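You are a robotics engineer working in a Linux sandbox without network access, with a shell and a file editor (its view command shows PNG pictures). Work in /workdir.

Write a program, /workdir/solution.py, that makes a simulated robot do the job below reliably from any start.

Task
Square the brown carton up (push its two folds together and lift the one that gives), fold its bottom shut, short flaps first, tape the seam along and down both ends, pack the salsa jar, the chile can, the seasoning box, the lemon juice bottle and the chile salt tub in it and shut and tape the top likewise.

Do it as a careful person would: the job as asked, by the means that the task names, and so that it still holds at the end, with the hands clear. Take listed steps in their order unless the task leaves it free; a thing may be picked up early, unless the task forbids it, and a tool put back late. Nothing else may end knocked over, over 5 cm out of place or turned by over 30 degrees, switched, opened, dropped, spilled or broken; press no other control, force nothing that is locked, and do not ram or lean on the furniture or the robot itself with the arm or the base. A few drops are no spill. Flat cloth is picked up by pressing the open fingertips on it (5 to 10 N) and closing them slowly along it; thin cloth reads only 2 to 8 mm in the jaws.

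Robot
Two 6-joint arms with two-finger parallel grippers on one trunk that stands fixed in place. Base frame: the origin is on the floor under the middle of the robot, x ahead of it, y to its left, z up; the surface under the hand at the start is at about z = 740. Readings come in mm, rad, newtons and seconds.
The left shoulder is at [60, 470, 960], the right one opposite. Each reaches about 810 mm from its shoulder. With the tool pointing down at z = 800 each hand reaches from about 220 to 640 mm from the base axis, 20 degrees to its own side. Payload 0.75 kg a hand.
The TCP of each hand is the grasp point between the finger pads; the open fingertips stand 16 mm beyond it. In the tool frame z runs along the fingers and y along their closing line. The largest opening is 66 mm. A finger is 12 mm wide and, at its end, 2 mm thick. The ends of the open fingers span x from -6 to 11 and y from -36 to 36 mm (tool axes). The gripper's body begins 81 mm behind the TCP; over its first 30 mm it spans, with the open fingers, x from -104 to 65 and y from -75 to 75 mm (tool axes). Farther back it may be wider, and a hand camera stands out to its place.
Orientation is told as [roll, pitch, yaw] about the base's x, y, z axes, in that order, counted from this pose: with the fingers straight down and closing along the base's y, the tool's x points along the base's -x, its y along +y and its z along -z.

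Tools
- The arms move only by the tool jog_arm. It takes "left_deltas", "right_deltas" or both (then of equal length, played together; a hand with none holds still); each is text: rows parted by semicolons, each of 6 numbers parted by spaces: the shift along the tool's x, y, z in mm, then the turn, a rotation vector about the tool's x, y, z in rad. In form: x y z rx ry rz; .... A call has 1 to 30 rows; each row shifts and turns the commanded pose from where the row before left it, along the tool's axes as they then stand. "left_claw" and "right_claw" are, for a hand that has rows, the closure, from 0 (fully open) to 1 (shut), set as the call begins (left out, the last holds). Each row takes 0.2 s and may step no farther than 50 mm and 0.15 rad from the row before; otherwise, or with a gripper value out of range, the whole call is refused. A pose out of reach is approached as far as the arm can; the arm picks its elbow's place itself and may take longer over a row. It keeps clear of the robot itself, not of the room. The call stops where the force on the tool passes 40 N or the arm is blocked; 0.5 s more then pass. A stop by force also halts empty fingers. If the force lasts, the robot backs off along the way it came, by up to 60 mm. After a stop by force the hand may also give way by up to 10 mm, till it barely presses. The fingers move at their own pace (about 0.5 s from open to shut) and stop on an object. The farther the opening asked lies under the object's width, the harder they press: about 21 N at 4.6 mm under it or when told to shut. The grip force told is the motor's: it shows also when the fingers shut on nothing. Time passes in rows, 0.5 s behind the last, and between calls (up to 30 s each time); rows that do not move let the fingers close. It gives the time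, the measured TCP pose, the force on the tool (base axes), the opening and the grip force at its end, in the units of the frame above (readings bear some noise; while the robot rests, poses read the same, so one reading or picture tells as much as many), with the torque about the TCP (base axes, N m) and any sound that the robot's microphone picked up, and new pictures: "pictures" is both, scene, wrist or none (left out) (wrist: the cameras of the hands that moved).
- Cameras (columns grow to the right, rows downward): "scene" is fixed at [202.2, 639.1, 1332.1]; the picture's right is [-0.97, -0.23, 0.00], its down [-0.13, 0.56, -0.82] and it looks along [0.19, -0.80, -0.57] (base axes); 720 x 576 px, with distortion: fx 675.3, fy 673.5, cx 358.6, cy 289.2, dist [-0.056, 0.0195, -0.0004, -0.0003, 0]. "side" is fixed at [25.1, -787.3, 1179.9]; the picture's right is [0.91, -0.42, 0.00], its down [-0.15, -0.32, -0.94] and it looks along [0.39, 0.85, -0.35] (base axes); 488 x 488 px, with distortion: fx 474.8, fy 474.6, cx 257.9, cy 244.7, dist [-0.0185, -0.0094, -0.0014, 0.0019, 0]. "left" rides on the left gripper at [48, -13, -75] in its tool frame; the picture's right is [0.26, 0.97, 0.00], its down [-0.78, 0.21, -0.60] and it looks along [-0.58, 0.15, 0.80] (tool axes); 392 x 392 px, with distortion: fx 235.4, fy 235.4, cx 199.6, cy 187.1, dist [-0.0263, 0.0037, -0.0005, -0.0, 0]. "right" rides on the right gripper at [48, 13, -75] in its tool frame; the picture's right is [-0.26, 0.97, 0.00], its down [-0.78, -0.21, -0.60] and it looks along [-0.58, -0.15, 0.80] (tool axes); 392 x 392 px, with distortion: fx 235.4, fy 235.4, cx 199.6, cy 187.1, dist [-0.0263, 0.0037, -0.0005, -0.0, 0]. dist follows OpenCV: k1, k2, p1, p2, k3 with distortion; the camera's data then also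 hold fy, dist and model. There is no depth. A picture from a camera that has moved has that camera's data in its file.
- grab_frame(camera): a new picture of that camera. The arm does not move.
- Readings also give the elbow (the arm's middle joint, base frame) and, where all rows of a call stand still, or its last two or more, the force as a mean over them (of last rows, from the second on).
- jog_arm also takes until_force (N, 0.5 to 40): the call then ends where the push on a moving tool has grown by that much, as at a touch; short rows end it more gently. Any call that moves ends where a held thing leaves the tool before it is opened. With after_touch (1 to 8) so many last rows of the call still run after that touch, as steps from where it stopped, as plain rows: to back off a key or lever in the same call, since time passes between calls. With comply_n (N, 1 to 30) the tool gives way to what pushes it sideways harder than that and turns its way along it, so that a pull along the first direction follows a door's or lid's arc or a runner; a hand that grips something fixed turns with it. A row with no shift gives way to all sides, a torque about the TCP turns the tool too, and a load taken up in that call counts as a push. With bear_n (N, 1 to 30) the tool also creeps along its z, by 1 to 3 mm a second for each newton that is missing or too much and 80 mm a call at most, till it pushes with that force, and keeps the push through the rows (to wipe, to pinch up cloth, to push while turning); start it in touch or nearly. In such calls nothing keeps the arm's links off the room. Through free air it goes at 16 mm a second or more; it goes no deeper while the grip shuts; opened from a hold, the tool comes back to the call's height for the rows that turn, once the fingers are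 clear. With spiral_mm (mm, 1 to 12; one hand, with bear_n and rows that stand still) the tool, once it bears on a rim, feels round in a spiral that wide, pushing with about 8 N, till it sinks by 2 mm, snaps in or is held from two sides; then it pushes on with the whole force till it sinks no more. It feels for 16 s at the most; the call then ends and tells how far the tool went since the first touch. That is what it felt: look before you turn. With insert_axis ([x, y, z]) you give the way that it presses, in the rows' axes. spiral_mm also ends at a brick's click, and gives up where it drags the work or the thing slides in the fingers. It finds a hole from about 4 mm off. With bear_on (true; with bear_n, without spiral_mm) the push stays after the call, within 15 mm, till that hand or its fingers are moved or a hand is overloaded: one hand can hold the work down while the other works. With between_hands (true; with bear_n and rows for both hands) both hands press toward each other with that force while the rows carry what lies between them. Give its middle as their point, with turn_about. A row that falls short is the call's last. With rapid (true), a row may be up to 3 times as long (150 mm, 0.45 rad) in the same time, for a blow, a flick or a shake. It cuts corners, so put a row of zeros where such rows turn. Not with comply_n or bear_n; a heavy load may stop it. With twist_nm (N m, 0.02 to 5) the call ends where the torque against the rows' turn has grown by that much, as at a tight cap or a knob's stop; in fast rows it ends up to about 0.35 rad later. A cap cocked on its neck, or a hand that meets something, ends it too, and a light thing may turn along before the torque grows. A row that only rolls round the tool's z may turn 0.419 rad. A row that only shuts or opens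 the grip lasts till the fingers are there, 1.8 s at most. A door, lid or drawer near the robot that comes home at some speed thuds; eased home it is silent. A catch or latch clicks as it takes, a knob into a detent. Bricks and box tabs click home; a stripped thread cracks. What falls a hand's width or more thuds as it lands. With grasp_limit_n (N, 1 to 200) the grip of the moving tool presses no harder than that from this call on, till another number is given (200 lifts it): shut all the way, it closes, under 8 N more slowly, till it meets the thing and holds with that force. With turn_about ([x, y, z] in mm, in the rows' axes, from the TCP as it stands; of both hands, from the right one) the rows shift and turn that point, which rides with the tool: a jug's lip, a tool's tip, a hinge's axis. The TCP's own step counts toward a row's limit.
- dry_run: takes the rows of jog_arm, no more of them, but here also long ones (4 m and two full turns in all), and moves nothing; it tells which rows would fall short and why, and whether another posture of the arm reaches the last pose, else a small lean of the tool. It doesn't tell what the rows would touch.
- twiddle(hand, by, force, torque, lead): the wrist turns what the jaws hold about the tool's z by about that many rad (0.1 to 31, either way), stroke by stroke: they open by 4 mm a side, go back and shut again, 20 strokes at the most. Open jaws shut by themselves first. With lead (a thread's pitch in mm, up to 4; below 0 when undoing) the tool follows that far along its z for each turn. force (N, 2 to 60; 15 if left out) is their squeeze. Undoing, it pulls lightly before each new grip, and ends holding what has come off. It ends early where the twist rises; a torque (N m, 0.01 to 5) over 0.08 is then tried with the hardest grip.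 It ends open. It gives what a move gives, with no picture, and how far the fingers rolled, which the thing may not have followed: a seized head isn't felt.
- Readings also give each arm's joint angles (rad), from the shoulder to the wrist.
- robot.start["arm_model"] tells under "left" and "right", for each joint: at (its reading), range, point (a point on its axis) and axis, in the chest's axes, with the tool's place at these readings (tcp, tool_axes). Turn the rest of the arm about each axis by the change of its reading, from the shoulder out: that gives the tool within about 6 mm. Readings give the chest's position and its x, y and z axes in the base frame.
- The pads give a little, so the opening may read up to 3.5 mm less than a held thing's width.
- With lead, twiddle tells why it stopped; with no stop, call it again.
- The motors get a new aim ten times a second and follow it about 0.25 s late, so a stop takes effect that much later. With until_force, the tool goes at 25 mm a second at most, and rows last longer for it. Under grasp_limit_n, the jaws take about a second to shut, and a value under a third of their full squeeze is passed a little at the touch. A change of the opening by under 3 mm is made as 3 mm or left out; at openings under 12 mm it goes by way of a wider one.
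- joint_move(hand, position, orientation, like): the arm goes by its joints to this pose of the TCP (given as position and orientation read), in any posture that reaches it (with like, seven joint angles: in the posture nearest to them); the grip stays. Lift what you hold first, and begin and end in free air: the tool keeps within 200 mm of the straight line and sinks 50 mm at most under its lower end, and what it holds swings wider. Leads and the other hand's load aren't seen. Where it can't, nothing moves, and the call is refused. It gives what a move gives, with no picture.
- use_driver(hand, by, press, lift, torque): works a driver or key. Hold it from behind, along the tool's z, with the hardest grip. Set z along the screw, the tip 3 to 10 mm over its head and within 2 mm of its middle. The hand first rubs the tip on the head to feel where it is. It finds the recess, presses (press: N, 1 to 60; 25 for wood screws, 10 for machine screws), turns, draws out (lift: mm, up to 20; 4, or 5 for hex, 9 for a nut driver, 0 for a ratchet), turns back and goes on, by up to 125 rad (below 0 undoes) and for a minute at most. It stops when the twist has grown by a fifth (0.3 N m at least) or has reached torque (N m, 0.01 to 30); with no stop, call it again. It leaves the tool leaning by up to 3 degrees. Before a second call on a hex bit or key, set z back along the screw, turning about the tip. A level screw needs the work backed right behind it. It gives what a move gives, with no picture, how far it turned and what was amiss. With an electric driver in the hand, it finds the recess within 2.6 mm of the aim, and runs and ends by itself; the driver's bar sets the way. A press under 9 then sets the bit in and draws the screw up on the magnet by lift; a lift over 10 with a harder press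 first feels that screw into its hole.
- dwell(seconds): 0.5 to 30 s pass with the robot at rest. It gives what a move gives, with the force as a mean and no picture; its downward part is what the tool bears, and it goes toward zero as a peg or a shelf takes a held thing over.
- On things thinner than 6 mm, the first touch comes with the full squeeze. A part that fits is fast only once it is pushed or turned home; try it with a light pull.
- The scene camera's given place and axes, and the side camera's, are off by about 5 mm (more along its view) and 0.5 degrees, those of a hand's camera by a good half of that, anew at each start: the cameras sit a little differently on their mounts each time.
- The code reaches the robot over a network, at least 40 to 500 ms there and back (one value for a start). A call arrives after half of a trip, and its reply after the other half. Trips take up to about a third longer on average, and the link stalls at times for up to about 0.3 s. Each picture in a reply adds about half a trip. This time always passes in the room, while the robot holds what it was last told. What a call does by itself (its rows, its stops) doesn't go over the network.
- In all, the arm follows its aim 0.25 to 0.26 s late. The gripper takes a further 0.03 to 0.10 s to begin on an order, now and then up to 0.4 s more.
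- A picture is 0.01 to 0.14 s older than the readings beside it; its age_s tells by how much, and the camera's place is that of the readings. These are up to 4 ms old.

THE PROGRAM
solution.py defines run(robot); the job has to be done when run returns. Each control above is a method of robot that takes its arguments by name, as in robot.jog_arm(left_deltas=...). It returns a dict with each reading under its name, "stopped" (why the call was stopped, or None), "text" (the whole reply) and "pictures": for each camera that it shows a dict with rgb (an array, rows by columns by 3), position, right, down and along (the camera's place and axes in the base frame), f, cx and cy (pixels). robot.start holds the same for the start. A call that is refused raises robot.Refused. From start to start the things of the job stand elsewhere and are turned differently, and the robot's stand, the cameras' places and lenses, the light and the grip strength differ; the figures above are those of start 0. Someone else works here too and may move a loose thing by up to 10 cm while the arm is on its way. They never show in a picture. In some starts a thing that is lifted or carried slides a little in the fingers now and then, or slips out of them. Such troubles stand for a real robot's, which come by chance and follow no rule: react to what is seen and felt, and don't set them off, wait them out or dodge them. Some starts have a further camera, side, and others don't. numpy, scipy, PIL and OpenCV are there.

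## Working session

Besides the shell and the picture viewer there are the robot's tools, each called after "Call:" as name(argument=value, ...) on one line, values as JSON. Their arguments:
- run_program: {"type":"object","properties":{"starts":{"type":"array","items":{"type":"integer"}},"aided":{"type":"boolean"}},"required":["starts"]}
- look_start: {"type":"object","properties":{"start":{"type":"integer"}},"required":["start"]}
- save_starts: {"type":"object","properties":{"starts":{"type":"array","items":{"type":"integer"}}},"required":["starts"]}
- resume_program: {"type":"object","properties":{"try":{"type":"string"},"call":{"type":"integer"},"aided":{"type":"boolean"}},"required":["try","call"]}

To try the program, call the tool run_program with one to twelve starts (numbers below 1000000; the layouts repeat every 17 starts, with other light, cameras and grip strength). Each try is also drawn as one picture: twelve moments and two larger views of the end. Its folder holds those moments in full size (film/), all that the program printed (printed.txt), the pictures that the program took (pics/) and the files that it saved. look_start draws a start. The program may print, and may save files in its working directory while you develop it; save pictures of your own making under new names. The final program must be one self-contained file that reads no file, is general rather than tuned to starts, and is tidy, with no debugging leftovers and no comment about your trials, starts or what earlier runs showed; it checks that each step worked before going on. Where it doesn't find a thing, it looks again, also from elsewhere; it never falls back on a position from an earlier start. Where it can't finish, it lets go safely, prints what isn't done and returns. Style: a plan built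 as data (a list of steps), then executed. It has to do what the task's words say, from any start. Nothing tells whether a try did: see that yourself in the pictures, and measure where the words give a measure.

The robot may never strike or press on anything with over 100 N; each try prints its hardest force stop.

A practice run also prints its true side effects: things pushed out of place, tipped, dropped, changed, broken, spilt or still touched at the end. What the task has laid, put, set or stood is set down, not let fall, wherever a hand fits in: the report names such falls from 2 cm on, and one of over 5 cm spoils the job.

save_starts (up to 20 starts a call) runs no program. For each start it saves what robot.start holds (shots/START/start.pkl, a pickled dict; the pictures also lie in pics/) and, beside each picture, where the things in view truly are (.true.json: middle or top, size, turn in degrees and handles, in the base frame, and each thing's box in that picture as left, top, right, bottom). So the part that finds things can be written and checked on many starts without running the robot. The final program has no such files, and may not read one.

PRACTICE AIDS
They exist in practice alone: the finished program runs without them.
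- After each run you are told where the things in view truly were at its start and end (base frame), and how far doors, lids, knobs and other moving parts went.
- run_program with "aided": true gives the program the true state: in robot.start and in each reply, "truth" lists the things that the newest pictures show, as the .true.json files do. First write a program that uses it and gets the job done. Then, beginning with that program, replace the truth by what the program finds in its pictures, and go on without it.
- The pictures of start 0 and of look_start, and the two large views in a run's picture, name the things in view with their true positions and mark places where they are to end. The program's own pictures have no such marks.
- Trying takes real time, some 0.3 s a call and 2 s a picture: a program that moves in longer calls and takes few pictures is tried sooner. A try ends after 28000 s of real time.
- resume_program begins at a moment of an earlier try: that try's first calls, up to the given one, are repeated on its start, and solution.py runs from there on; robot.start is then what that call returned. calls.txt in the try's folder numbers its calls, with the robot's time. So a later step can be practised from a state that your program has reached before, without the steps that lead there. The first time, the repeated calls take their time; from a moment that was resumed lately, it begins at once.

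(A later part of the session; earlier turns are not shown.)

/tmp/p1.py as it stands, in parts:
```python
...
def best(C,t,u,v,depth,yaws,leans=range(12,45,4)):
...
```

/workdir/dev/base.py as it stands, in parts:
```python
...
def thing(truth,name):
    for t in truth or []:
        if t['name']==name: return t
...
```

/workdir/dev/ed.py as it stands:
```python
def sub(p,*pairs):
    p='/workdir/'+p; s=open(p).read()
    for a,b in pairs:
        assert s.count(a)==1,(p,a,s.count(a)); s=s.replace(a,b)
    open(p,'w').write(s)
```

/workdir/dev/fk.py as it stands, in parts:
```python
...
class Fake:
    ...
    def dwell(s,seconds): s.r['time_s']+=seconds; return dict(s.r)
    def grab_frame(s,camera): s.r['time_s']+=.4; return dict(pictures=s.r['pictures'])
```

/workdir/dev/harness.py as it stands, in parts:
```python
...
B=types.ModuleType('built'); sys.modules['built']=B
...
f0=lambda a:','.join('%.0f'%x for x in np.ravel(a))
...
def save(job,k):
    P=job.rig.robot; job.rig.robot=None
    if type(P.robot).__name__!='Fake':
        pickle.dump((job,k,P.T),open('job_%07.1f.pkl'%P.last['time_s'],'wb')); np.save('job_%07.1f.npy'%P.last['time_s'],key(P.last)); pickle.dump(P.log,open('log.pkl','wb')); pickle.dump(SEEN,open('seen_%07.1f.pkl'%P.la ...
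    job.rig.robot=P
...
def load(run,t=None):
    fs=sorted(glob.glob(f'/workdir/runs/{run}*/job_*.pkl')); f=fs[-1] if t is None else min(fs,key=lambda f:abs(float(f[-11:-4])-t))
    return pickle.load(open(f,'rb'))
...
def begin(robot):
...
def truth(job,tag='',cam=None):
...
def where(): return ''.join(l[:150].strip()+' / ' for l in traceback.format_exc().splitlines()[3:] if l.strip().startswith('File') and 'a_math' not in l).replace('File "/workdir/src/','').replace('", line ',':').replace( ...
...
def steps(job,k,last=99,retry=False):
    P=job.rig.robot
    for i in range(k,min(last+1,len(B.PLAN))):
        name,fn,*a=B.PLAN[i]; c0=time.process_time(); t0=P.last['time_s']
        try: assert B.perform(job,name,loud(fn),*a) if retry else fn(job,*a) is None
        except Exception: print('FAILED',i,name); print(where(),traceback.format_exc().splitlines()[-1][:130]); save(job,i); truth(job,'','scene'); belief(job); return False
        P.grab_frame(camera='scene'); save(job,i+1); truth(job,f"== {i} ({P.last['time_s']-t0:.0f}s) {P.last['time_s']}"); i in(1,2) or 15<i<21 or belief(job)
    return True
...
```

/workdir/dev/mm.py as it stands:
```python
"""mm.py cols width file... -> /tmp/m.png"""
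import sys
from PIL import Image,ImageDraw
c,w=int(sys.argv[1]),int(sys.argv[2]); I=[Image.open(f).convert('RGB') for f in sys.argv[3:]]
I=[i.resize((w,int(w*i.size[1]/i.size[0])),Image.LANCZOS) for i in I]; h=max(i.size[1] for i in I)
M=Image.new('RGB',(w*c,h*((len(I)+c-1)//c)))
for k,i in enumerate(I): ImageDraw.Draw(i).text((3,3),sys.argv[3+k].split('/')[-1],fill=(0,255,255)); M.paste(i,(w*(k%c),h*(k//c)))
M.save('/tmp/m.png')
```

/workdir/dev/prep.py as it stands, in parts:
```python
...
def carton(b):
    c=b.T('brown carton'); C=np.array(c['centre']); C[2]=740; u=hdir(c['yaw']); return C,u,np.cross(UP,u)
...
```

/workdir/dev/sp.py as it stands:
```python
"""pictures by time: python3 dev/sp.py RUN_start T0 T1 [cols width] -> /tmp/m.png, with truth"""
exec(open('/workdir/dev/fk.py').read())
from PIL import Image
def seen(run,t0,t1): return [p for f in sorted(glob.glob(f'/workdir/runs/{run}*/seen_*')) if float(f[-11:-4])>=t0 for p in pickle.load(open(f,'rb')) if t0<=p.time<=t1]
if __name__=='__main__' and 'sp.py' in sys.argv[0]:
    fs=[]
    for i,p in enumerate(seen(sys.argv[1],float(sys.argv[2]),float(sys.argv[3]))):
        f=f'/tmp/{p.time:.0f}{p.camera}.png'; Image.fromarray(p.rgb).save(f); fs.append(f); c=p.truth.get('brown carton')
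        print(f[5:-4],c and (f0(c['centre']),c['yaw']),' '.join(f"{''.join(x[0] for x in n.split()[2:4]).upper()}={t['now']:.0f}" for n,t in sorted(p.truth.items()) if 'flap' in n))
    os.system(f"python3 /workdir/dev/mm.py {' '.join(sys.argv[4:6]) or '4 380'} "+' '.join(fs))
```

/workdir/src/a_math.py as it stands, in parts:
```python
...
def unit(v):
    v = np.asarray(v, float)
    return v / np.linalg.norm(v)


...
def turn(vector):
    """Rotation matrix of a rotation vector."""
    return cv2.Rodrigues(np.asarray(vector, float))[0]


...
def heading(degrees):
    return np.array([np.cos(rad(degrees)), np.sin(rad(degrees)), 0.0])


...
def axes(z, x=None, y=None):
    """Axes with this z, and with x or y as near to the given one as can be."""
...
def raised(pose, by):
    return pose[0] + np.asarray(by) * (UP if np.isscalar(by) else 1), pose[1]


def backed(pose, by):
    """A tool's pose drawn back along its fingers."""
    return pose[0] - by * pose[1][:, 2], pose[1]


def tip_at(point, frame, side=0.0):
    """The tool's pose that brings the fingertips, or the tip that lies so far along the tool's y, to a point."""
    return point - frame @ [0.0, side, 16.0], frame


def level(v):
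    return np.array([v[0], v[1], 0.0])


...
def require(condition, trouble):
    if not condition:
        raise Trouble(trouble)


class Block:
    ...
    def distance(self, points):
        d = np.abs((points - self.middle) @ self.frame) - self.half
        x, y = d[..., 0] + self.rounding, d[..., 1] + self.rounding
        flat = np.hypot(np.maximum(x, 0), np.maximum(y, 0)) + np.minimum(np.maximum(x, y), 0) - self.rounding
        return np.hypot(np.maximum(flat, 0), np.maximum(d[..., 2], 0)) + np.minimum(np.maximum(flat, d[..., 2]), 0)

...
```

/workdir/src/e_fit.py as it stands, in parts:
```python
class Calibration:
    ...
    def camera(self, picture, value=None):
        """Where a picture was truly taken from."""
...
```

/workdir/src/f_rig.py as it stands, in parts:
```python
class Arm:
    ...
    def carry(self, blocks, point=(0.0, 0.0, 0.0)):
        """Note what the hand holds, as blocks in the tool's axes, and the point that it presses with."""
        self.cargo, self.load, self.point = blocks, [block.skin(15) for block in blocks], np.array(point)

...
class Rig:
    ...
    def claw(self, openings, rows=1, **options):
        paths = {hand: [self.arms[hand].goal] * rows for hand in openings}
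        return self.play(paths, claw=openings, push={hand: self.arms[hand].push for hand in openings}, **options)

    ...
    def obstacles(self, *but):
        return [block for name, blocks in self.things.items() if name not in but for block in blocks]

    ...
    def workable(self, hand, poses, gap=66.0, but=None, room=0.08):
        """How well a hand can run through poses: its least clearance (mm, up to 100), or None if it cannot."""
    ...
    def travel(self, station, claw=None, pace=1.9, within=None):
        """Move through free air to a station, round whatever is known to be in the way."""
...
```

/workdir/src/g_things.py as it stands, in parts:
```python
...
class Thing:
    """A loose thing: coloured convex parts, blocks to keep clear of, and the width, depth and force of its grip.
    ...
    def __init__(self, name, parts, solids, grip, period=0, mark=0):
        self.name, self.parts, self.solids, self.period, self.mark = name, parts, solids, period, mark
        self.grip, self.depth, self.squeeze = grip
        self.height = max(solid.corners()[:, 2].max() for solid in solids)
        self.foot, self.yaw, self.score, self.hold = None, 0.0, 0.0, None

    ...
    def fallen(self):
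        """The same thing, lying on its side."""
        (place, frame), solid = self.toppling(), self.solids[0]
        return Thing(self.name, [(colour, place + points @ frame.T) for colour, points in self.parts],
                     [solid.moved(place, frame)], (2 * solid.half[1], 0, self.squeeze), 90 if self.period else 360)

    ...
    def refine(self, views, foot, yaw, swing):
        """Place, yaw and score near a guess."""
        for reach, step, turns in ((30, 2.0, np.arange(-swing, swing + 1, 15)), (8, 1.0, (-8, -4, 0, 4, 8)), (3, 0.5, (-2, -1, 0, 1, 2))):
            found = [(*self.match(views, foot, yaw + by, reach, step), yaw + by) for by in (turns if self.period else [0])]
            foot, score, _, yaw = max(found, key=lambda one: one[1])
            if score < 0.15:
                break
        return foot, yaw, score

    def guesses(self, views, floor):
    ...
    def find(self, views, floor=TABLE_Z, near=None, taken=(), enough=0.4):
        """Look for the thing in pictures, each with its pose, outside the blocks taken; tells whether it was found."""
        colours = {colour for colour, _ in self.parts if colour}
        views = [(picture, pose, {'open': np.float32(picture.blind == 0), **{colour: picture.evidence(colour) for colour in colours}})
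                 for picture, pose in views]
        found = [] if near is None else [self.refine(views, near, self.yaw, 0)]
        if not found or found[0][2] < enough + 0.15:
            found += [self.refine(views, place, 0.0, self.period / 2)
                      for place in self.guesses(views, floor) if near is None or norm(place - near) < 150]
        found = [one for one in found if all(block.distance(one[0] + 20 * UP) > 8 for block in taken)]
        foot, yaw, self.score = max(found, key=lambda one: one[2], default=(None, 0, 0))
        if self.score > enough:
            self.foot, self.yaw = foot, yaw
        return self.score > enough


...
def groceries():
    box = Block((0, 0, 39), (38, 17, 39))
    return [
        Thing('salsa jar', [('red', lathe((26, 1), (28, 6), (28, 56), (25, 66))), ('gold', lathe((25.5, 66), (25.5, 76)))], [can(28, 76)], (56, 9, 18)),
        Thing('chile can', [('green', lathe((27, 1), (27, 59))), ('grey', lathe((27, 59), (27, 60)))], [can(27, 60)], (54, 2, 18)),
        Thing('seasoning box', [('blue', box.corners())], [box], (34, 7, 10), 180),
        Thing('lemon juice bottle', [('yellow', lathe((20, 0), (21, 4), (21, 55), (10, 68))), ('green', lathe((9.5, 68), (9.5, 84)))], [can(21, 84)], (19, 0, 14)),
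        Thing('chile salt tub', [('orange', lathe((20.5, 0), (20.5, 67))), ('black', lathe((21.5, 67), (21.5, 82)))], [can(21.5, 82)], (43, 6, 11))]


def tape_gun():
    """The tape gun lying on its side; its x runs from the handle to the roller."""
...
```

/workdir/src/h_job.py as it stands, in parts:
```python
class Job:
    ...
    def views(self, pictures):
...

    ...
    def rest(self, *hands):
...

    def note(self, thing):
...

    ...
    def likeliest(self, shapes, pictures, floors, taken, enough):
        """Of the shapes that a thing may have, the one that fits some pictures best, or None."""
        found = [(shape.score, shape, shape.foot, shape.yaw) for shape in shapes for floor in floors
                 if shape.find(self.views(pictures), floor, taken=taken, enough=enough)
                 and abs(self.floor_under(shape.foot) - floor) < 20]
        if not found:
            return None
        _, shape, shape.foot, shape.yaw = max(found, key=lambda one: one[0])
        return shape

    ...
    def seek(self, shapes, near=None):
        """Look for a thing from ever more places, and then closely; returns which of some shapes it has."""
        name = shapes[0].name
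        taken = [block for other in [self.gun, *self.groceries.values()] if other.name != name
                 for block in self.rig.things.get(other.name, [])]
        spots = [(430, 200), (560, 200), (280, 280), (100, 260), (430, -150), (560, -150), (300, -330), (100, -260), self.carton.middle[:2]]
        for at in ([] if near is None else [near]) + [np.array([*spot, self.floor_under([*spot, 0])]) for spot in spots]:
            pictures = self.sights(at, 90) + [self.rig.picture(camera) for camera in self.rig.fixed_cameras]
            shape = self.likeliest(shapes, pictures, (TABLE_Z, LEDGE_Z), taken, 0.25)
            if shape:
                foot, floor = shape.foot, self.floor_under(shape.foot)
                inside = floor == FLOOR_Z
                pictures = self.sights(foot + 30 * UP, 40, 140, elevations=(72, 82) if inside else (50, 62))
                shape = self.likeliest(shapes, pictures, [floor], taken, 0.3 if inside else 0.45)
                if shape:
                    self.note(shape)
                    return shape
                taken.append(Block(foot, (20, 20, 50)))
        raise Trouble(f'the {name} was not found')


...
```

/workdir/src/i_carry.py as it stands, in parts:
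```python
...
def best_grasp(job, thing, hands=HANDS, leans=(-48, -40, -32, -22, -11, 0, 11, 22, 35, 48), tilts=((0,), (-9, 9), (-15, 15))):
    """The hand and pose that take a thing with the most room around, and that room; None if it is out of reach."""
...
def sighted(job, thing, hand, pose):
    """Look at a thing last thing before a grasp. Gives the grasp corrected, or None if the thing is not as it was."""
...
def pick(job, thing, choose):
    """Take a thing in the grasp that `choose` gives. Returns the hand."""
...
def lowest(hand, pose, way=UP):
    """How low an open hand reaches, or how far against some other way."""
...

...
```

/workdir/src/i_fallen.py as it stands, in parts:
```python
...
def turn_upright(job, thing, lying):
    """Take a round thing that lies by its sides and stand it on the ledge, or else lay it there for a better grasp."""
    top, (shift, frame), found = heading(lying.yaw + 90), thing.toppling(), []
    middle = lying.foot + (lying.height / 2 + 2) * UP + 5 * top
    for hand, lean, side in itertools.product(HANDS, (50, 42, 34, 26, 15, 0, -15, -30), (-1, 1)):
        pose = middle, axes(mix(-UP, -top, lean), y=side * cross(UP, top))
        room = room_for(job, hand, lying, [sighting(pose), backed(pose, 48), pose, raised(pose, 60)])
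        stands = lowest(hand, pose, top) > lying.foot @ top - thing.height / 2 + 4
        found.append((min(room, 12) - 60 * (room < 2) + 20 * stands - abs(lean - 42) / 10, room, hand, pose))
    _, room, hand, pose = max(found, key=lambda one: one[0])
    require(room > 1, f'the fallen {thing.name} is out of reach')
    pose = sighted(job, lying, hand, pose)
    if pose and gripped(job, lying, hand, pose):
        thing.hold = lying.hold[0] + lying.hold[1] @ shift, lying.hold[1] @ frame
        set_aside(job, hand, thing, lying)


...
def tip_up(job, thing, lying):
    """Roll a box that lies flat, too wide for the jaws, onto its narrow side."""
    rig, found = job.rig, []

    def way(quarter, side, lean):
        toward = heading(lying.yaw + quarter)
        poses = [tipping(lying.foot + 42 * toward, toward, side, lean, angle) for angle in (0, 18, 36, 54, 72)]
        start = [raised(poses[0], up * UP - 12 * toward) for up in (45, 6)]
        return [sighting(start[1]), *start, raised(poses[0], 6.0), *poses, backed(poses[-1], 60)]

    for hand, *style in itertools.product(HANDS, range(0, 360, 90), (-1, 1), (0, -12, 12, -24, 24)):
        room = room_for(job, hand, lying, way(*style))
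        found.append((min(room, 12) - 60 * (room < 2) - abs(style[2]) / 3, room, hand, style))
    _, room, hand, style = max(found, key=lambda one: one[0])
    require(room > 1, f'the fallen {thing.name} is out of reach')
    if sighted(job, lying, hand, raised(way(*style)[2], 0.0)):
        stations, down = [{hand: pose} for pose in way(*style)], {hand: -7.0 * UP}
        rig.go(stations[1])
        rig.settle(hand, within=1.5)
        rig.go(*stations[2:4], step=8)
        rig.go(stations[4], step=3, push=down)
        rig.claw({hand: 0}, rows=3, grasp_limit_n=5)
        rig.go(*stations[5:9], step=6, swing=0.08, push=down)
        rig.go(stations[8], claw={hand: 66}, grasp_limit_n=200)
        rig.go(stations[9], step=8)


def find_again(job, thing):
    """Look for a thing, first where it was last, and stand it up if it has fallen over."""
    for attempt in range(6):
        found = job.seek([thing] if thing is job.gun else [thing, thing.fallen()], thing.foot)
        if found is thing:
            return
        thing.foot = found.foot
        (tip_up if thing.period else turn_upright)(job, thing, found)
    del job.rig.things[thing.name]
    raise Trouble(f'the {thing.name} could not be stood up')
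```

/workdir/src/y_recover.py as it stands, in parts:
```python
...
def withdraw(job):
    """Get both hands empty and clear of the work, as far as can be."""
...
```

```bash
cd /workdir && cat > /tmp/e.py <<'E'
exec(open('/workdir/dev/ed.py').read())
sub('src/g_things.py',("        return Thing(self.name, [(colour","        return Thing(f'fallen {self.name}', [(colour"))
sub('src/i_fallen.py',("""    require(room > 1, f'the fallen {thing.name} is out of reach')
    pose =""","""    require(room > 1, f'the {lying.name} is out of reach')
    pose ="""),
("""    require(room > 1, f'the fallen {thing.name} is out of reach')
    if""","""    require(room > 1, f'the {lying.name} is out of reach')
    if"""),
("""    for attempt in range(6):
        found = job.seek([thing] if thing is job.gun else [thing, thing.fallen()], thing.foot)
""","""    shapes = [thing] if thing is job.gun else [thing, thing.fallen()]
    for attempt in range(6):
        found = job.seek(shapes, thing.foot)
"""),
("    del job.rig.things[thing.name]\n",""),
("sighted(job, lying, hand, raised(way(*style)[2], 0.0))","sighted(job, lying, hand, way(*style)[2])"))
sub('src/h_job.py',("""                if shape:
                    self.note(shape)
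""","""                if shape:
                    for other in shapes:
                        self.rig.things.pop(other.name, None)
                    self.note(shape)
"""))
E
python3 /tmp/e.py; cat > /tmp/t.py <<'E'
exec(open('/workdir/dev/sp.py').read().split("if __name__")[0])
for run in ('110_start4','110_start5','108_start2','108_start3','104_start0'):
    job,k,T=load(run,41); ps=seen(run,0,45); ps=[p for p in ps][:20]; v=[(p,job.rig.calibration.camera(p)) for p in ps[:8]]
    g=tape_gun(); t=time.time(); g.find(v); print(run,f0(g.foot),g.yaw,'%.2f'%g.score,'was',f0(job.gun.foot),job.gun.yaw,'%.1fs'%(time.time()-t))
job,k,T=load('110_start4',123); ps=seen('110_start4',105,123)
for p in ps: print(p.time,p.camera,p.truth.get('seasoning box'))
th=job.groceries['seasoning box']; v=job.views([p for p in ps if p.time<118])
for sh in (th,th.fallen()):
    t=time.time(); print(sh.name,sh.find(v,750.,enough=.2),f0(sh.foot),sh.yaw,'%.2f'%sh.score,'%.1fs'%(time.time()-t))
E
timeout 400 python3 /tmp/t.py 2>&1 | cut -c1-230
```

```text
Traceback (most recent call last):
  File "/tmp/t.py", line 4, in <module>
    g=tape_gun(); t=time.time(); g.find(v); print(run,f0(g.foot),g.yaw,'%.2f'%g.score,'was',f0(job.gun.foot),job.gun.yaw,'%.1fs'%(time.time()-t))
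                                                      ~~^^^^^^^^
  File "/workdir/dev/harness.py", line 9, in <lambda>
    f0=lambda a:','.join('%.0f'%x for x in np.ravel(a))
                ~~~~~~~~^^^^^^^^^^^^^^^^^^^^^^^^^^^^^^^
  File "/workdir/dev/harness.py", line 9, in <genexpr>
    f0=lambda a:','.join('%.0f'%x for x in np.ravel(a))
                         ~~~~~~^~
TypeError: must be real number, not NoneType
```

```bash
cd /workdir && ls runs/110_start4/seen_* runs/108_start2/seen_* | head -8; python3 - <<'E'
exec(open('/workdir/dev/sp.py').read().split("if __name__")[0])
print([(p.time,p.camera) for p in seen('110_start4',0,45)])
E
```

```text
runs/108_start2/seen_00042.0.pkl
runs/108_start2/seen_00090.5.pkl
runs/108_start2/seen_00115.9.pkl
runs/108_start2/seen_00147.4.pkl
runs/108_start2/seen_00167.9.pkl
runs/108_start2/seen_00191.2.pkl
runs/108_start2/seen_00212.9.pkl
runs/108_start2/seen_00285.6.pkl
[]
```

```bash
cd /workdir && df -h /workdir | tail -1; for d in runs/1[01]*; do echo -n "$d:$(ls $d | grep -c seen_) "; done; ls runs/110_start4 | head -20; ls runs/110_start4/pics | wc -l
```

```text
/dev/vda        252G  4.7G   77G   6% /
runs/100_start7:5 runs/101_start7:4 runs/102_start7:2 runs/103_start0:4 runs/103_start1:3 runs/103_start2:6 runs/103_start3:6 runs/104_start0:13 runs/104_start1:11 runs/104_start2:6 runs/104_start3:6 runs/105_start0:0 runs/106_start0:0 runs/107_start0:3 runs/108_start2:8 runs/108_start3:9 runs/109_start3:0 runs/110_start4:18 runs/110_start5:22 runs/111_start4:0 runs/112_start5:5 calls.txt
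film
film.png
job_00041.0.npy
job_00041.0.pkl
job_00123.1.npy
job_00123.1.pkl
job_00187.0.npy
job_00187.0.pkl
job_00239.2.npy
job_00239.2.pkl
job_00259.4.npy
job_00259.4.pkl
job_00282.9.npy
job_00282.9.pkl
job_00305.1.npy
job_00305.1.pkl
job_00341.8.npy
job_00341.8.pkl
job_00361.2.npy
314
```

```bash
cd /workdir && ls -la runs/110_start4/seen_* | head -4; python3 - <<'E'
exec(open('/workdir/dev/sp.py').read().split("if __name__")[0])
for f in sorted(glob.glob('runs/110_start4/seen_*'))[:2]:
    ps=pickle.load(open(f,'rb')); print(f,[(p.time,p.camera) for p in ps])
E
```

```text
-rw-r--r-- 1 agent agent        5 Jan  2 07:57 runs/110_start4/seen_00041.0.pkl
-rw-r--r-- 1 agent agent  8948803 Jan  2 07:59 runs/110_start4/seen_00123.1.pkl
-rw-r--r-- 1 agent agent 10041323 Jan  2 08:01 runs/110_start4/seen_00187.0.pkl
-rw-r--r-- 1 agent agent  2474194 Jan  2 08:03 runs/110_start4/seen_00239.2.pkl
runs/110_start4/seen_00041.0.pkl []
runs/110_start4/seen_00123.1.pkl [(51.0, 'left'), (70.5, 'left'), (92.2, 'left'), (109.6, 'scene'), (109.6, 'side'), (111.6, 'left'), (120.3, 'scene'), (120.3, 'side'), (123.1, 'left'), (123.1, 'right')]
```

```bash
cd /workdir && sed -i '2,4d' /tmp/t.py && timeout 400 python3 /tmp/t.py 2>&1 | cut -c1-200
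cat > solution.py <<'E'
import sys; sys.path.insert(0,'/workdir/dev')
from harness import *
def tell(job,t,tag):
    job.rig.robot.grab_frame(camera='scene'); x=job.rig.robot.T.get(t.name)
    print(tag,'t=%.0f'%job.rig.robot.last['time_s'],t.name,'true',f0(x['centre']),'y',x['yaw'],'tilt',x['tilt'],'belief',f0(t.foot))
_l=B.Job.likeliest
def lk(s,shapes,*a):
    r=_l(s,shapes,*a); print('   fit',['%.2f'%x.score for x in shapes],r and (r.name,f0(r.foot),r.yaw)); return r
B.Job.likeliest=lk
def topple(job,t):
    rig=job.rig; hand=pick(job,t,lambda:best_grasp(job,t)); p,R=job.arms[hand].target; p=p+25*UP
    axis=R[:,0] if t.period else R[:,1]; axis=unit(level(axis)); arm=job.arms[hand]; arm.carry([]); best=None
    for a in (-42,42):
        pose=(p,turn(rad(a)*axis)@R); r=rig.workable(hand,[(p,R),pose,backed(pose,60)],but=('table',),room=.04)
        if r and lowest(hand,pose)>745 and (best is None or r>best[0]): best=(r,pose)
    rig.go({hand:(p,R)},{hand:best[1]},step=12); rig.claw({hand:66},rows=4,grasp_limit_n=200); rig.go({hand:backed(best[1],60)})
    rig.robot.dwell(seconds=3)
def run(robot):
    job,k=begin(robot)
    steps(job,k,1); print('gun',f0(job.gun.foot),job.gun.yaw,job.gun.score)
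    names=['chile can','seasoning box','salsa jar'] if robot.start['time_s']==0 and job.groceries['salsa jar'].foot[1]>0 else ['chile salt tub','seasoning box','lemon juice bottle']
    for n in names:
        t=job.groceries[n]
        try:
            topple(job,t); tell(job,t,'toppled'); job.rig.things.pop(n,0); save(job,2)
            find_again(job,t); tell(job,t,'after')
        except Exception: print('FAILED',where(),traceback.format_exc().splitlines()[-1][:130]); tell(job,t,'fail'); withdraw(job)
E
python3 - <<'E'
import json
for s in range(17):
    d=json.load(open(f'/workdir/shots/{s}/pics/000_scene.true.json')); d=d if isinstance(d,list) else d.get('things',d)
    print(s,' '.join(f"{t['name'].split()[-1]}:{t['centre'][0]:.0f},{t['centre'][1]:.0f}" for t in d if 'centre' in t and ('carton' not in t['name'] or t['name']=='brown carton')))
E
```

```text
109.6 scene {'name': 'seasoning box', 'centre': [404.0, -3.0, 788.0], 'size': [76.0, 34.0, 78.0], 'yaw': -30.0, 'tilt': 2, 'foot_top_z': [748.0, 828.0]}
109.6 side {'name': 'seasoning box', 'centre': [404.0, -3.0, 788.0], 'size': [76.0, 34.0, 78.0], 'yaw': -30.0, 'tilt': 2, 'foot_top_z': [748.0, 828.0]}
111.6 left {'name': 'seasoning box', 'centre': [404.0, -3.0, 788.0], 'size': [76.0, 34.0, 78.0], 'yaw': -30.0, 'tilt': 2, 'foot_top_z': [748.0, 828.0]}
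120.3 scene {'name': 'seasoning box', 'centre': [404.0, -3.0, 788.0], 'size': [76.0, 34.0, 78.0], 'yaw': -30.0, 'tilt': 2, 'foot_top_z': [748.0, 828.0]}
120.3 side {'name': 'seasoning box', 'centre': [404.0, -3.0, 788.0], 'size': [76.0, 34.0, 78.0], 'yaw': -30.0, 'tilt': 2, 'foot_top_z': [748.0, 828.0]}
seasoning box True 401,-5,750 -38.0 0.52 0.1s
Traceback (most recent call last):
  File "/tmp/t.py", line 6, in <module>
    t=time.time(); print(sh.name,sh.find(v,750.,enough=.2),f0(sh.foot),sh.yaw,'%.2f'%sh.score,'%.1fs'%(time.time()-t))
                                                           ~~^^^^^^^^^
  File "/workdir/dev/harness.py", line 9, in <lambda>
    f0=lambda a:','.join('%.0f'%x for x in np.ravel(a))
                ~~~~~~~~^^^^^^^^^^^^^^^^^^^^^^^^^^^^^^^
  File "/workdir/dev/harness.py", line 9, in <genexpr>
    f0=lambda a:','.join('%.0f'%x for x in np.ravel(a))
                         ~~~~~~^~
TypeError: must be real number, not NoneType
0 carton:344,-85 jar:342,190 can:251,164 box:386,105 bottle:493,44 tub:582,-267 gun:356,-383
1 carton:409,-49 jar:309,146 can:450,123 box:581,-74 bottle:585,187 tub:597,-172
2 carton:353,27 jar:289,231 can:496,304 box:411,231 bottle:545,-6 tub:498,-131
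3 carton:404,55 jar:427,267 can:629,299 box:587,184 bottle:598,68 tub:601,-116 gun:406,-283
4 carton:324,-75 jar:461,183 can:288,139 box:501,21 bottle:496,-118 tub:516,-221
5 carton:305,-73 jar:340,204 can:457,158 box:502,-45 bottle:493,-131 tub:487,-211 gun:356,-383
6 carton:315,25 jar:312,266 can:320,184 box:506,81 bottle:441,161 tub:530,-193
7 carton:315,75 jar:417,287 can:499,32 box:526,219 bottle:474,-83 tub:490,-160 gun:356,-283
8 carton:331,-124 jar:337,125 can:503,139 box:467,63 bottle:550,-254 tub:576,-130
9 carton:385,50 jar:518,269 can:366,253 box:575,174 bottle:564,2 tub:543,-97
10 carton:283,-6 jar:244,268 can:374,220 box:500,177 bottle:463,-61 tub:539,11 gun:356,-333
11 carton:299,23 jar:526,-11 can:291,221 box:494,166 bottle:457,-91 tub:512,-211
12 carton:277,48 jar:212,237 can:450,189 box:498,93 bottle:499,-65 tub:524,-219
13 carton:293,91 jar:285,310 can:414,347 box:489,265 bottle:494,31 tub:511,-116 plate:396,-607 post:230,-627 post:230,-531 post:230,-579 post:230,-675 lever:399,-463 stake:592,520 holder:230,-603 collar:441,580
14 carton:353,-3 jar:268,252 can:548,206 box:560,72 bottle:546,-39 tub:576,-147
15 carton:323,37 jar:410,206 can:498,251 box:531,76 bottle:528,-172 tub:565,-30 post:280,-727 post:280,-631 post:280,-679 post:280,-775 plate:446,-707 holder:280,-703 lever:449,-563
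16 carton:348,-35 jar:342,240 can:301,152 box:465,170 bottle:534,-74 tub:495,-201
```

```bash
cd /workdir && sed -i "s/robot.start\['time_s'\]==0 and job.groceries\['salsa jar'\].foot\[1\]>0/job.carton.middle[0]>340/" solution.py && python3 -c "import ast;ast.parse(open('solution.py').read())"
```

```text
(no output)
```

Call:
run_program(starts=[1,8], aided=true)

```text
start 1: the program ran to its end; ended at 146 s after 107 calls; force stops 0; side effects: kit salsa is still touched; picture: runs/113_start1/film.png
truly, at the start (base frame, mm): brown carton middle [409.0, -49.0, 742.0], turned -110.0 degrees; salsa jar middle [309.0, 146.0, 778.0], turned -176.0 degrees; brown carton inside top [365.0, -33.0, 813.0], turned -110.0 degrees; chile can middle [450.0, 123.0, 770.0], turned -90.0 degrees; seasoning box middle [581.0, -74.0, 779.0], turned 74.0 degrees; lemon juice bottle middle [585.0, 187.0, 782.0], turned 59.0 degrees; chile salt tub middle [597.0, -172.0, 781.0], turned 27.0 degrees; brown carton left bottom flap middle [341.0, 13.0, 748.0], turned to 0.0 degrees (shut 90.0, open 0.0); brown carton front bottom flap middle [325.0, -19.0, 742.0], turned to 0.0 degrees (shut 90.0, open 0.0); brown carton left wall middle [421.0, -16.0, 748.0], turned to 2.0 degrees (shut 90.0, open 0.0); brown carton back wall middle [361.0, -181.0, 751.0], turned to 178.0 degrees (shut 90.0, open 0.0); brown carton right wall middle [349.0, -214.0, 744.0], turned to 2.0 degrees (shut 90.0, open 0.0); brown carton back top flap middle [445.0, -211.0, 751.0], turned to 0.0 degrees (shut 90.0, open 0.0); brown carton right top flap middle [429.0, -243.0, 744.0], turned to -0.0 degrees (shut 90.0, open 0.0); brown carton back bottom flap middle [278.0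, -151.0, 751.0], turned to 0.0 degrees (shut 90.0, open 0.0); brown carton right bottom flap middle [269.0, -185.0, 744.0], turned to -0.0 degrees (shut 90.0, open 0.0)
truly, at the end (base frame, mm): salsa jar middle [112.0, 190.0, 871.0], turned 98.0 degrees; brown carton inside top [365.0, -33.0, 813.0], turned -110.0 degrees; chile can middle [451.0, 122.0, 770.0], turned -91.0 degrees; seasoning box middle [582.0, -73.0, 779.0], turned 74.0 degrees; lemon juice bottle middle [585.0, 187.0, 782.0], turned 59.0 degrees; chile salt tub middle [597.0, -172.0, 781.0], turned 27.0 degrees; brown carton right wall middle [349.0, -214.0, 744.0], turned to 2.0 degrees (shut 90.0, open 0.0); brown carton right bottom flap middle [269.0, -185.0, 744.0], turned to -0.0 degrees (shut 90.0, open 0.0); brown carton back wall middle [361.0, -181.0, 751.0], turned to 178.0 degrees (shut 90.0, open 0.0); brown carton back bottom flap middle [278.0, -151.0, 751.0], turned to 0.0 degrees (shut 90.0, open 0.0); red tape gun middle [456.0, -383.0, 769.0], turned 5.0 degrees; brown carton right top flap middle [429.0, -243.0, 744.0], turned to -0.0 degrees (shut 90.0, open 0.0); brown carton back top flap middle [445.0, -211.0, 751.0], turned to 0.0 degrees (shut 90.0, open 0.0); brown carton front bottom flap middle [325.0, -19.0, 742.0], turned to 0.0 degrees (shut 90.0, open 0.0); tall press post middle [330.0, -681.0, 790.0], turned -90.0 degrees
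truly, parts that move: brown carton left bottom flap turns from 90 (shut) to 0 (open) degrees: 0 at the start, 0 to 0 on the way, 0 at the end; brown carton front bottom flap turns from 90 (shut) to 0 (open) degrees: 0 at the start, 0 to 0 on the way, 0 at the end; brown carton left wall turns from 90 (shut) to 0 (open) degrees: 2 at the start, 2 to 2 on the way, 2 at the end; brown carton back wall turns from 90 (shut) to 0 (open) degrees: 178 at the start, 178 to 178 on the way, 178 at the end; brown carton right wall turns from 90 (shut) to 0 (open) degrees: 2 at the start, 2 to 2 on the way, 2 at the end; brown carton back top flap turns from 90 (shut) to 0 (open) degrees: 0 at the start, 0 to 0 on the way, 0 at the end; brown carton right top flap turns from 90 (shut) to 0 (open) degrees: -0 at the start, -0 to -0 on the way, -0 at the end; brown carton back bottom flap turns from 90 (shut) to 0 (open) degrees: 0 at the start, 0 to 0 on the way, 0 at the end
== 0 (37s) 37.2 t=37 C 409,-49,742 y-110 t0 a=2
   b 400,-50,742 y-110 a=2 
== 1 (0s) 37.2 t=37 C 409,-49,742 y-110 t0 a=2
gun 449,-381,740 5.0 0.8475795204663533
FAILED File "solution:16, in topple /  TypeError: 'NoneType' object is not subscriptable
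fail t=58 chile can true 449,123,770 y -90.0 tilt 0 belief 442,122,740
  STOP 59.4 stopped in row 3 (left hand): the force on the tool changed by as much as was asked; the commanded pose now lies on the row's line, as far along as th
FAILED File "solution:16, in topple /  TypeError: 'NoneType' object is not subscriptable
fail t=82 seasoning box true 581,-74,779 y 74.0 tilt 0 belief 573,-74,740
  STOP 83.3 stopped in row 2 (right hand): the force on the tool changed by as much as was asked; the commanded pose now lies on the row's line, as far along as t
toppled t=108 salsa jar true 309,133,768 y -179.0 tilt 90 belief 301,145,740
   fit ['-0.17', '-0.05'] ('fallen salsa jar', '300,133,740', np.float64(-178.0))
   fit ['0.27', '0.59'] ('fallen salsa jar', '301,133,740', np.float64(-179.0))
   fit ['0.76', '0.42'] ('salsa jar', '104,191,833', 0.0)
   fit ['0.85', '0.33'] ('salsa jar', '105,190,833', 0.0)
after t=145 salsa jar true 112,190,871 y 98.0 tilt 0 belief 105,190,833

start 8: the program ran to its end; ended at 196 s after 116 calls; force stops 0; side effects: kit salsa is still touched; picture: runs/113_start8/film.png
truly, at the start (base frame, mm): brown carton middle [331.0, -124.0, 742.0], turned -75.0 degrees; salsa jar middle [337.0, 125.0, 778.0], turned 111.0 degrees; brown carton inside top [286.0, -136.0, 813.0], turned -75.0 degrees; chile can middle [503.0, 139.0, 770.0], turned -70.0 degrees; seasoning box middle [467.0, 63.0, 779.0], turned 13.0 degrees; lemon juice bottle middle [550.0, -254.0, 782.0], turned -1.0 degrees; chile salt tub middle [576.0, -130.0, 781.0], turned 99.0 degrees; brown carton left wall middle [322.0, -90.0, 748.0], turned to 2.0 degrees (shut 90.0, open 0.0); brown carton left bottom flap middle [240.0, -112.0, 748.0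], turned to 0.0 degrees (shut 90.0, open 0.0); brown carton front bottom flap middle [246.0, -147.0, 742.0], turned to 0.0 degrees (shut 90.0, open 0.0); brown carton back wall middle [368.0, -259.0, 751.0], turned to 178.0 degrees (shut 90.0, open 0.0); brown carton back bottom flap middle [282.0, -282.0, 751.0], turned to 0.0 degrees (shut 90.0, open 0.0); brown carton left top flap middle [404.0, -68.0, 748.0], turned to 0.0 degrees (shut 90.0, open 0.0); brown carton right wall middle [377.0, -293.0, 744.0], turned to 2.0 degrees (shut 90.0, open 0.0); brown carton right bottom flap middle [295.0, -315.0, 744.0], turned to -0.0 degrees (shut 90.0, open 0.0); brown carton front top flap middle [417.0, -101.0, 742.0], turned to 0.0 degrees (shut 90.0, open 0.0)
truly, at the end (base frame, mm): brown carton middle [331.0, -124.0, 742.0], turned -75.0 degrees; salsa jar middle [104.0, 187.0, 871.0], turned 89.0 degrees; brown carton inside top [286.0, -136.0, 813.0], turned -75.0 degrees; chile can middle [523.0, 97.0, 770.0], turned -67.0 degrees; seasoning box middle [467.0, 56.0, 779.0], turned 12.0 degrees; lemon juice bottle middle [550.0, -254.0, 782.0], turned -1.0 degrees; chile salt tub middle [576.0, -130.0, 781.0], turned 99.0 degrees; brown carton back bottom flap middle [282.0, -282.0, 751.0], turned to 0.0 degrees (shut 90.0, open 0.0); brown carton right bottom flap middle [295.0, -315.0, 744.0], turned to -0.0 degrees (shut 90.0, open 0.0); brown carton back wall middle [368.0, -259.0, 751.0], turned to 178.0 degrees (shut 90.0, open 0.0); brown carton right wall middle [377.0, -293.0, 744.0], turned to 2.0 degrees (shut 90.0, open 0.0); red tape gun middle [406.0, -433.0, 769.0], turned 5.0 degrees; brown carton front bottom flap middle [246.0, -147.0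, 742.0], turned to 0.0 degrees (shut 90.0, open 0.0); brown carton back top flap middle [453.0, -236.0, 751.0], turned to 0.0 degrees (shut 90.0, open 0.0); brown carton right top flap middle [459.0, -271.0, 744.0], turned to -0.0 degrees (shut 90.0, open 0.0); brown carton left bottom flap middle [240.0, -112.0, 748.0], turned to 0.0 degrees (shut 90.0, open 0.0)
truly, parts that move: brown carton left wall turns from 90 (shut) to 0 (open) degrees: 2 at the start, 2 to 2 on the way, 2 at the end; brown carton left bottom flap turns from 90 (shut) to 0 (open) degrees: 0 at the start, 0 to 0 on the way, 0 at the end; brown carton front bottom flap turns from 90 (shut) to 0 (open) degrees: 0 at the start, 0 to 0 on the way, 0 at the end; brown carton back wall turns from 90 (shut) to 0 (open) degrees: 178 at the start, 178 to 178 on the way, 178 at the end; brown carton back bottom flap turns from 90 (shut) to 0 (open) degrees: 0 at the start, 0 to 0 on the way, 0 at the end; brown carton left top flap turns from 90 (shut) to 0 (open) degrees: 0 at the start, 0 to 0 on the way, 0 at the end; brown carton right wall turns from 90 (shut) to 0 (open) degrees: 2 at the start, 2 to 2 on the way, 2 at the end; brown carton right bottom flap turns from 90 (shut) to 0 (open) degrees: -0 at the start, -0 to -0 on the way, -0 at the end
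== 0 (47s) 47.2 t=47 C 331,-124,742 y-75 t0 a=2
   b 334,-124,742 y-75 a=2 
== 1 (0s) 47.2 t=47 C 331,-124,742 y-75 t0 a=2
gun 409,-432,740 6.0 0.867835151805044
toppled t=80 chile can true 523,97,770 y -67.0 tilt 0 belief 508,137,740
   fit ['0.06', '0.14'] ('chile can', '524,93,740', 0.0)
   fit ['0.73', '0.24'] ('chile can', '525,93,740', 0.0)
after t=95 chile can true 523,97,770 y -67.0 tilt 0 belief 525,93,740
FAILED File "solution:16, in topple /  TypeError: 'NoneType' object is not subscriptable
fail t=108 seasoning box true 466,56,779 y 10.0 tilt 0 belief 470,57,740
  STOP 110.4 stopped in row 3 (left hand): the force on the tool changed by as much as was asked; the commanded pose now lies on the row's line, as far along as th
toppled t=143 salsa jar true 336,136,768 y 179.0 tilt 90 belief 341,124,740
   fit ['-0.19', '0.10'] ('fallen salsa jar', '339,133,740', np.float64(0.0))
   fit ['0.08', '0.78'] ('fallen salsa jar', '339,134,740', np.float64(-2.0))
   fit ['0.81', '0.57'] ('salsa jar', '108,187,833', 0.0)
   fit ['0.84', '0.36'] ('salsa jar', '108,189,833', 0.0)
after t=194 salsa jar true 104,187,871 y 89.0 tilt 0 belief 108,189,833
```

```bash
cd /workdir && python3 - <<'E'
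s=open('solution.py').read(); a=s.index('def topple'); b=s.index('def run')
s=s[:a]+'''def topple(job,t):
    rig=job.rig; found=[]
    for hand,d,r in itertools.product(HANDS,(t.yaw+90,t.yaw-90) if t.period else range(0,360,30),(0,180)):
        u=heading(d); F=axes(mix(-UP,u,10),x=u*(1 if r else -1)); ps=[tip_at(t.foot+a*u+h*UP,F) for a,h in ((-40,100),(-40,t.height-12),(22,t.height-10),(22,130))]
        room=rig.workable(hand,ps,0,but=(t.name,'table'))
        free=min(b.distance(t.foot+60*u+25*UP) for b in rig.obstacles(t.name,'table','carton'))
        if room: found.append((min(room,15)+min(free,60)-20*u[0],hand,ps))
    _,hand,ps=max(found,key=lambda o:o[0]); job.rest(OTHER[hand]); rig.travel({hand:ps[0]},claw={hand:0}); rig.go(*[{hand:p} for p in ps[1:]],step=12); rig.robot.dwell(seconds=3)
'''+s[b:]
a=s.index('    names='); b=s.index('    for n in names')
s=s[:a]+"    names=['seasoning box','lemon juice bottle' if job.carton.middle[0]>350 else 'chile salt tub']\n"+s[b:]
s=s.replace("def tell(","_tu=B.tip_up\ndef tu(job,*a):\n    go=B.Rig.go\n    def g(s,st,*b,**k):\n        r=go(s,st,*b,**k); h=list(st)[0]; A=job.arms[h]; tell(job,job.groceries['seasoning box'],f'     {h[0]} {f0(A.tip(-A.gap/2))} / {f0(A.tip(A.gap/2))} F{f0(A.force)} g{A.gap:.0f}'); return r\n    B.Rig.go=g\n    try: _tu(job,*a)\n    finally: B.Rig.go=go\nB.tip_up=tu\ndef tell(")
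open('solution.py','w').write(s)
E
python3 -c "import ast;ast.parse(open('solution.py').read())"
```

```text
(no output)
```

Call:
run_program(starts=[9,6], aided=true)

```text
start 9: the program ran to its end; ended at 88 s after 58 calls; force stops 0; side effects: none; picture: runs/114_start9/film.png
truly, at the start (base frame, mm): brown carton middle [385.0, 50.0, 742.0], turned -95.0 degrees; salsa jar middle [518.0, 269.0, 778.0], turned 72.0 degrees; brown carton inside top [338.0, 54.0, 813.0], turned -95.0 degrees; chile can middle [366.0, 253.0, 770.0], turned 158.0 degrees; seasoning box middle [575.0, 174.0, 779.0], turned 48.0 degrees; lemon juice bottle middle [564.0, 2.0, 782.0], turned 40.0 degrees; chile salt tub middle [543.0, -97.0, 781.0], turned 77.0 degrees; brown carton back bottom flap middle [286.0, -82.0, 751.0], turned to 0.0 degrees (shut 90.0, open 0.0); brown carton left wall middle [388.0, 85.0, 748.0], turned to 2.0 degrees (shut 90.0, open 0.0); brown carton left bottom flap middle [304.0, 92.0, 748.0], turned to 0.0 degrees (shut 90.0, open 0.0); brown carton right bottom flap middle [287.0, -117.0, 744.0], turned to -0.0 degrees (shut 90.0, open 0.0); brown carton back wall middle [374.0, -89.0, 751.0], turned to 178.0 degrees (shut 90.0, open 0.0); brown carton right wall middle [372.0, -124.0, 744.0], turned to 2.0 degrees (shut 90.0, open 0.0); brown carton left top flap middle [473.0, 79.0, 748.0], turned to 0.0 degrees (shut 90.0, open 0.0); brown carton front bottom flap middle [297.0, 57.0, 742.0], turned to 0.0 degrees (shut 90.0, open 0.0); brown carton back top flap middle [463.0, -96.0, 751.0], turned to 0.0 degrees (shut 90.0, open 0.0)
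truly, at the end (base frame, mm): brown carton middle [385.0, 50.0, 742.0], turned -95.0 degrees; salsa jar middle [518.0, 269.0, 778.0], turned 72.0 degrees; brown carton inside top [338.0, 54.0, 813.0], turned -95.0 degrees; chile can middle [366.0, 253.0, 770.0], turned 158.0 degrees; seasoning box middle [581.0, 133.0, 757.0], turned 41.0 degrees; lemon juice bottle middle [564.0, 2.0, 782.0], turned 40.0 degrees; chile salt tub middle [543.0, -97.0, 781.0], turned 77.0 degrees; red tape gun middle [406.0, -283.0, 769.0], turned 5.0 degrees; tall press post middle [280.0, -581.0, 790.0], turned -90.0 degrees; brown carton right bottom flap middle [287.0, -117.0, 744.0], turned to -0.0 degrees (shut 90.0, open 0.0); brown carton right wall middle [372.0, -124.0, 744.0], turned to 2.0 degrees (shut 90.0, open 0.0); press lever middle [449.0, -513.0, 751.0], turned -90.0 degrees; brown carton left bottom flap middle [304.0, 92.0, 748.0], turned to 0.0 degrees (shut 90.0, open 0.0); brown carton back bottom flap middle [286.0, -82.0, 751.0], turned to 0.0 degrees (shut 90.0, open 0.0); brown carton back wall middle [374.0, -89.0, 751.0], turned to 178.0 degrees (shut 90.0, open 0.0); short press post middle [280.0, -629.0, 778.0], turned -90.0 degrees
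truly, parts that move: brown carton back bottom flap turns from 90 (shut) to 0 (open) degrees: 0 at the start, 0 to 0 on the way, 0 at the end; brown carton left wall turns from 90 (shut) to 0 (open) degrees: 2 at the start, 2 to 2 on the way, 2 at the end; brown carton left bottom flap turns from 90 (shut) to 0 (open) degrees: 0 at the start, 0 to 0 on the way, 0 at the end; brown carton right bottom flap turns from 90 (shut) to 0 (open) degrees: -0 at the start, -0 to -0 on the way, -0 at the end; brown carton back wall turns from 90 (shut) to 0 (open) degrees: 178 at the start, 178 to 178 on the way, 178 at the end; brown carton right wall turns from 90 (shut) to 0 (open) degrees: 2 at the start, 2 to 2 on the way, 2 at the end; brown carton left top flap turns from 90 (shut) to 0 (open) degrees: 0 at the start, 0 to 0 on the way, 0 at the end; brown carton front bottom flap turns from 90 (shut) to 0 (open) degrees: 0 at the start, 0 to 0 on the way, 0 at the end
== 0 (42s) 41.8 t=42 C 385,50,742 y-95 t0 a=2
   b 378,51,742 y-94 a=2 
== 1 (0s) 41.8 t=42 C 385,50,742 y-95 t0 a=2
gun 401,-281,740 5.0 0.8459267606245425
toppled t=65 seasoning box true 581,133,757 y 41.0 tilt 90 belief 568,175,740
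   fit ['0.19', '-0.04'] ('fallen seasoning box', '575,133,740', np.float64(42.0))
   fit ['0.65', '0.76'] ('fallen seasoning box', '575,130,740', np.float64(40.0))
FAILED i_fallen:67, in find_again / File "solution:9, in tu / i_fallen:46, in tip_up /  built.Trouble: the fallen seasoning box is out of reach
fail t=76 seasoning box true 581,133,757 y 41.0 tilt 90 belief 575,130,740
FAILED File "solution:26, in topple /  ValueError: max() iterable argument is empty
fail t=83 lemon juice bottle true 564,2,782 y 40.0 tilt 0 belief 557,3,740

start 6: the program ran to its end; ended at 112 s after 67 calls; force stops 0; side effects: none; picture: runs/114_start6/film.png
truly, at the start (base frame, mm): brown carton middle [315.0, 25.0, 742.0], turned -90.0 degrees; salsa jar middle [312.0, 266.0, 778.0], turned 62.0 degrees; brown carton inside top [268.0, 25.0, 813.0], turned -90.0 degrees; chile can middle [320.0, 184.0, 770.0], turned -88.0 degrees; seasoning box middle [506.0, 81.0, 779.0], turned -143.0 degrees; lemon juice bottle middle [441.0, 161.0, 782.0], turned 164.0 degrees; chile salt tub middle [530.0, -193.0, 781.0], turned 100.0 degrees; brown carton back wall middle [315.0, -115.0, 751.0], turned to 178.0 degrees (shut 90.0, open 0.0); brown carton back top flap middle [404.0, -115.0, 751.0], turned to 0.0 degrees (shut 90.0, open 0.0); brown carton right wall middle [315.0, -150.0, 744.0], turned to 2.0 degrees (shut 90.0, open 0.0); brown carton right top flap middle [400.0, -150.0, 744.0], turned to -0.0 degrees (shut 90.0, open 0.0); brown carton back bottom flap middle [226.0, -115.0, 751.0], turned to 0.0 degrees (shut 90.0, open 0.0); brown carton right bottom flap middle [230.0, -150.0, 744.0], turned to -0.0 degrees (shut 90.0, open 0.0);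 brown carton front top flap middle [404.0, 25.0, 742.0], turned to 0.0 degrees (shut 90.0, open 0.0); brown carton left wall middle [315.0, 60.0, 748.0], turned to 2.0 degrees (shut 90.0, open 0.0); brown carton left top flap middle [400.0, 60.0, 748.0], turned to 0.0 degrees (shut 90.0, open 0.0)
truly, at the end (base frame, mm): brown carton middle [315.0, 25.0, 742.0], turned -90.0 degrees; salsa jar middle [312.0, 266.0, 778.0], turned 62.0 degrees; brown carton inside top [268.0, 25.0, 813.0], turned -90.0 degrees; chile can middle [320.0, 184.0, 770.0], turned -88.0 degrees; seasoning box middle [517.0, 30.0, 757.0], turned -150.0 degrees; lemon juice bottle middle [441.0, 161.0, 782.0], turned 164.0 degrees; chile salt tub middle [533.0, -240.0, 781.0], turned 100.0 degrees; red tape gun middle [356.0, -333.0, 769.0], turned 5.0 degrees; press lever middle [399.0, -563.0, 751.0], turned -90.0 degrees; brown carton right top flap middle [400.0, -150.0, 744.0], turned to -0.0 degrees (shut 90.0, open 0.0); brown carton back top flap middle [404.0, -115.0, 751.0], turned to 0.0 degrees (shut 90.0, open 0.0); white pit collar middle [441.0, 480.0, 749.0], turned -90.0 degrees; bamboo stake middle [592.0, 420.0, 852.0], turned -90.0 degrees; yellow pit collar middle [391.0, 565.0, 749.0], turned -90.0 degrees; brown carton back wall middle [315.0, -115.0, 751.0], turned to 178.0 degrees (shut 90.0, open 0.0); brown carton left bottom flap middle [230.0, 60.0, 748.0], turned to 0.0 degrees (shut 90.0, open 0.0)
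truly, parts that move: brown carton back wall turns from 90 (shut) to 0 (open) degrees: 178 at the start, 178 to 178 on the way, 178 at the end; brown carton back top flap turns from 90 (shut) to 0 (open) degrees: 0 at the start, 0 to 0 on the way, 0 at the end; brown carton right wall turns from 90 (shut) to 0 (open) degrees: 2 at the start, 2 to 2 on the way, 2 at the end; brown carton right top flap turns from 90 (shut) to 0 (open) degrees: -0 at the start, -0 to -0 on the way, -0 at the end; brown carton back bottom flap turns from 90 (shut) to 0 (open) degrees: 0 at the start, 0 to 0 on the way, 0 at the end; brown carton right bottom flap turns from 90 (shut) to 0 (open) degrees: -0 at the start, -0 to -0 on the way, -0 at the end; brown carton front top flap turns from 90 (shut) to 0 (open) degrees: 0 at the start, 0 to 0 on the way, 0 at the end; brown carton left wall turns from 90 (shut) to 0 (open) degrees: 2 at the start, 2 to 2 on the way, 2 at the end
== 0 (46s) 46.1 t=46 C 315,25,742 y-90 t0 a=2
   b 314,23,742 y-90 a=2 
== 1 (0s) 46.1 t=46 C 315,25,742 y-90 t0 a=2
gun 354,-331,740 5.0 0.8493104501139175
toppled t=69 seasoning box true 517,30,757 y -150.0 tilt 90 belief 505,79,740
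   fit ['0.40', '0.29'] ('fallen seasoning box', '517,23,740', np.float64(28.0))
   fit ['0.72', '0.82'] ('fallen seasoning box', '517,23,740', np.float64(31.0))
FAILED i_fallen:67, in find_again / File "solution:9, in tu / i_fallen:46, in tip_up /  built.Trouble: the fallen seasoning box is out of reach
fail t=80 seasoning box true 517,30,757 y -150.0 tilt 90 belief 517,23,740
toppled t=98 chile salt tub true 533,-240,781 y 100.0 tilt 0 belief 527,-195,740
   fit ['-0.20', '0.01'] ('chile salt tub', '531,-241,740', 0.0)
   fit ['0.61', '0.12'] ('chile salt tub', '532,-240,740', 0.0)
after t=111 chile salt tub true 533,-240,781 y 100.0 tilt 0 belief 532,-240,740
```

```bash
cd /workdir && cat > /tmp/e.py <<'E'
exec(open('/workdir/dev/ed.py').read())
sub('src/g_things.py',("self.foot, self.yaw, self.score, self.hold = None, 0.0, 0.0, None","self.foot, self.yaw, self.hold, self.score, self.shown = None, 0.0, None, 0.0, 0.0"),
("""        \"\"\"Place, yaw and score near a guess.\"\"\"""","""        \"\"\"Place, yaw, score and the amount seen near a guess.\"\"\""""),
("foot, score, _, yaw = max(found, key=lambda one: one[1])","foot, score, seen, yaw = max(found, key=lambda one: one[1])"),
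("        return foot, yaw, score\n","        return foot, yaw, score, seen\n"),
("foot, yaw, self.score = max(found, key=lambda one: one[2], default=(None, 0, 0))","foot, yaw, self.score, self.shown = max(found, key=lambda one: one[2], default=(None, 0, 0, 0))"))
sub('src/h_job.py',("found = [(shape.score, shape,","found = [(shape.score * shape.shown ** 0.7, shape,"))
sub('solution.py',("['%.2f'%x.score for x in shapes]","['%.2f/%.0f'%(x.score,x.shown) for x in shapes]"),("names=['seasoning box','lemon juice bottle' if job.carton.middle[0]>350 else 'chile salt tub']","names=['seasoning box']"))
E
python3 /tmp/e.py
```

```text
(no output)
```

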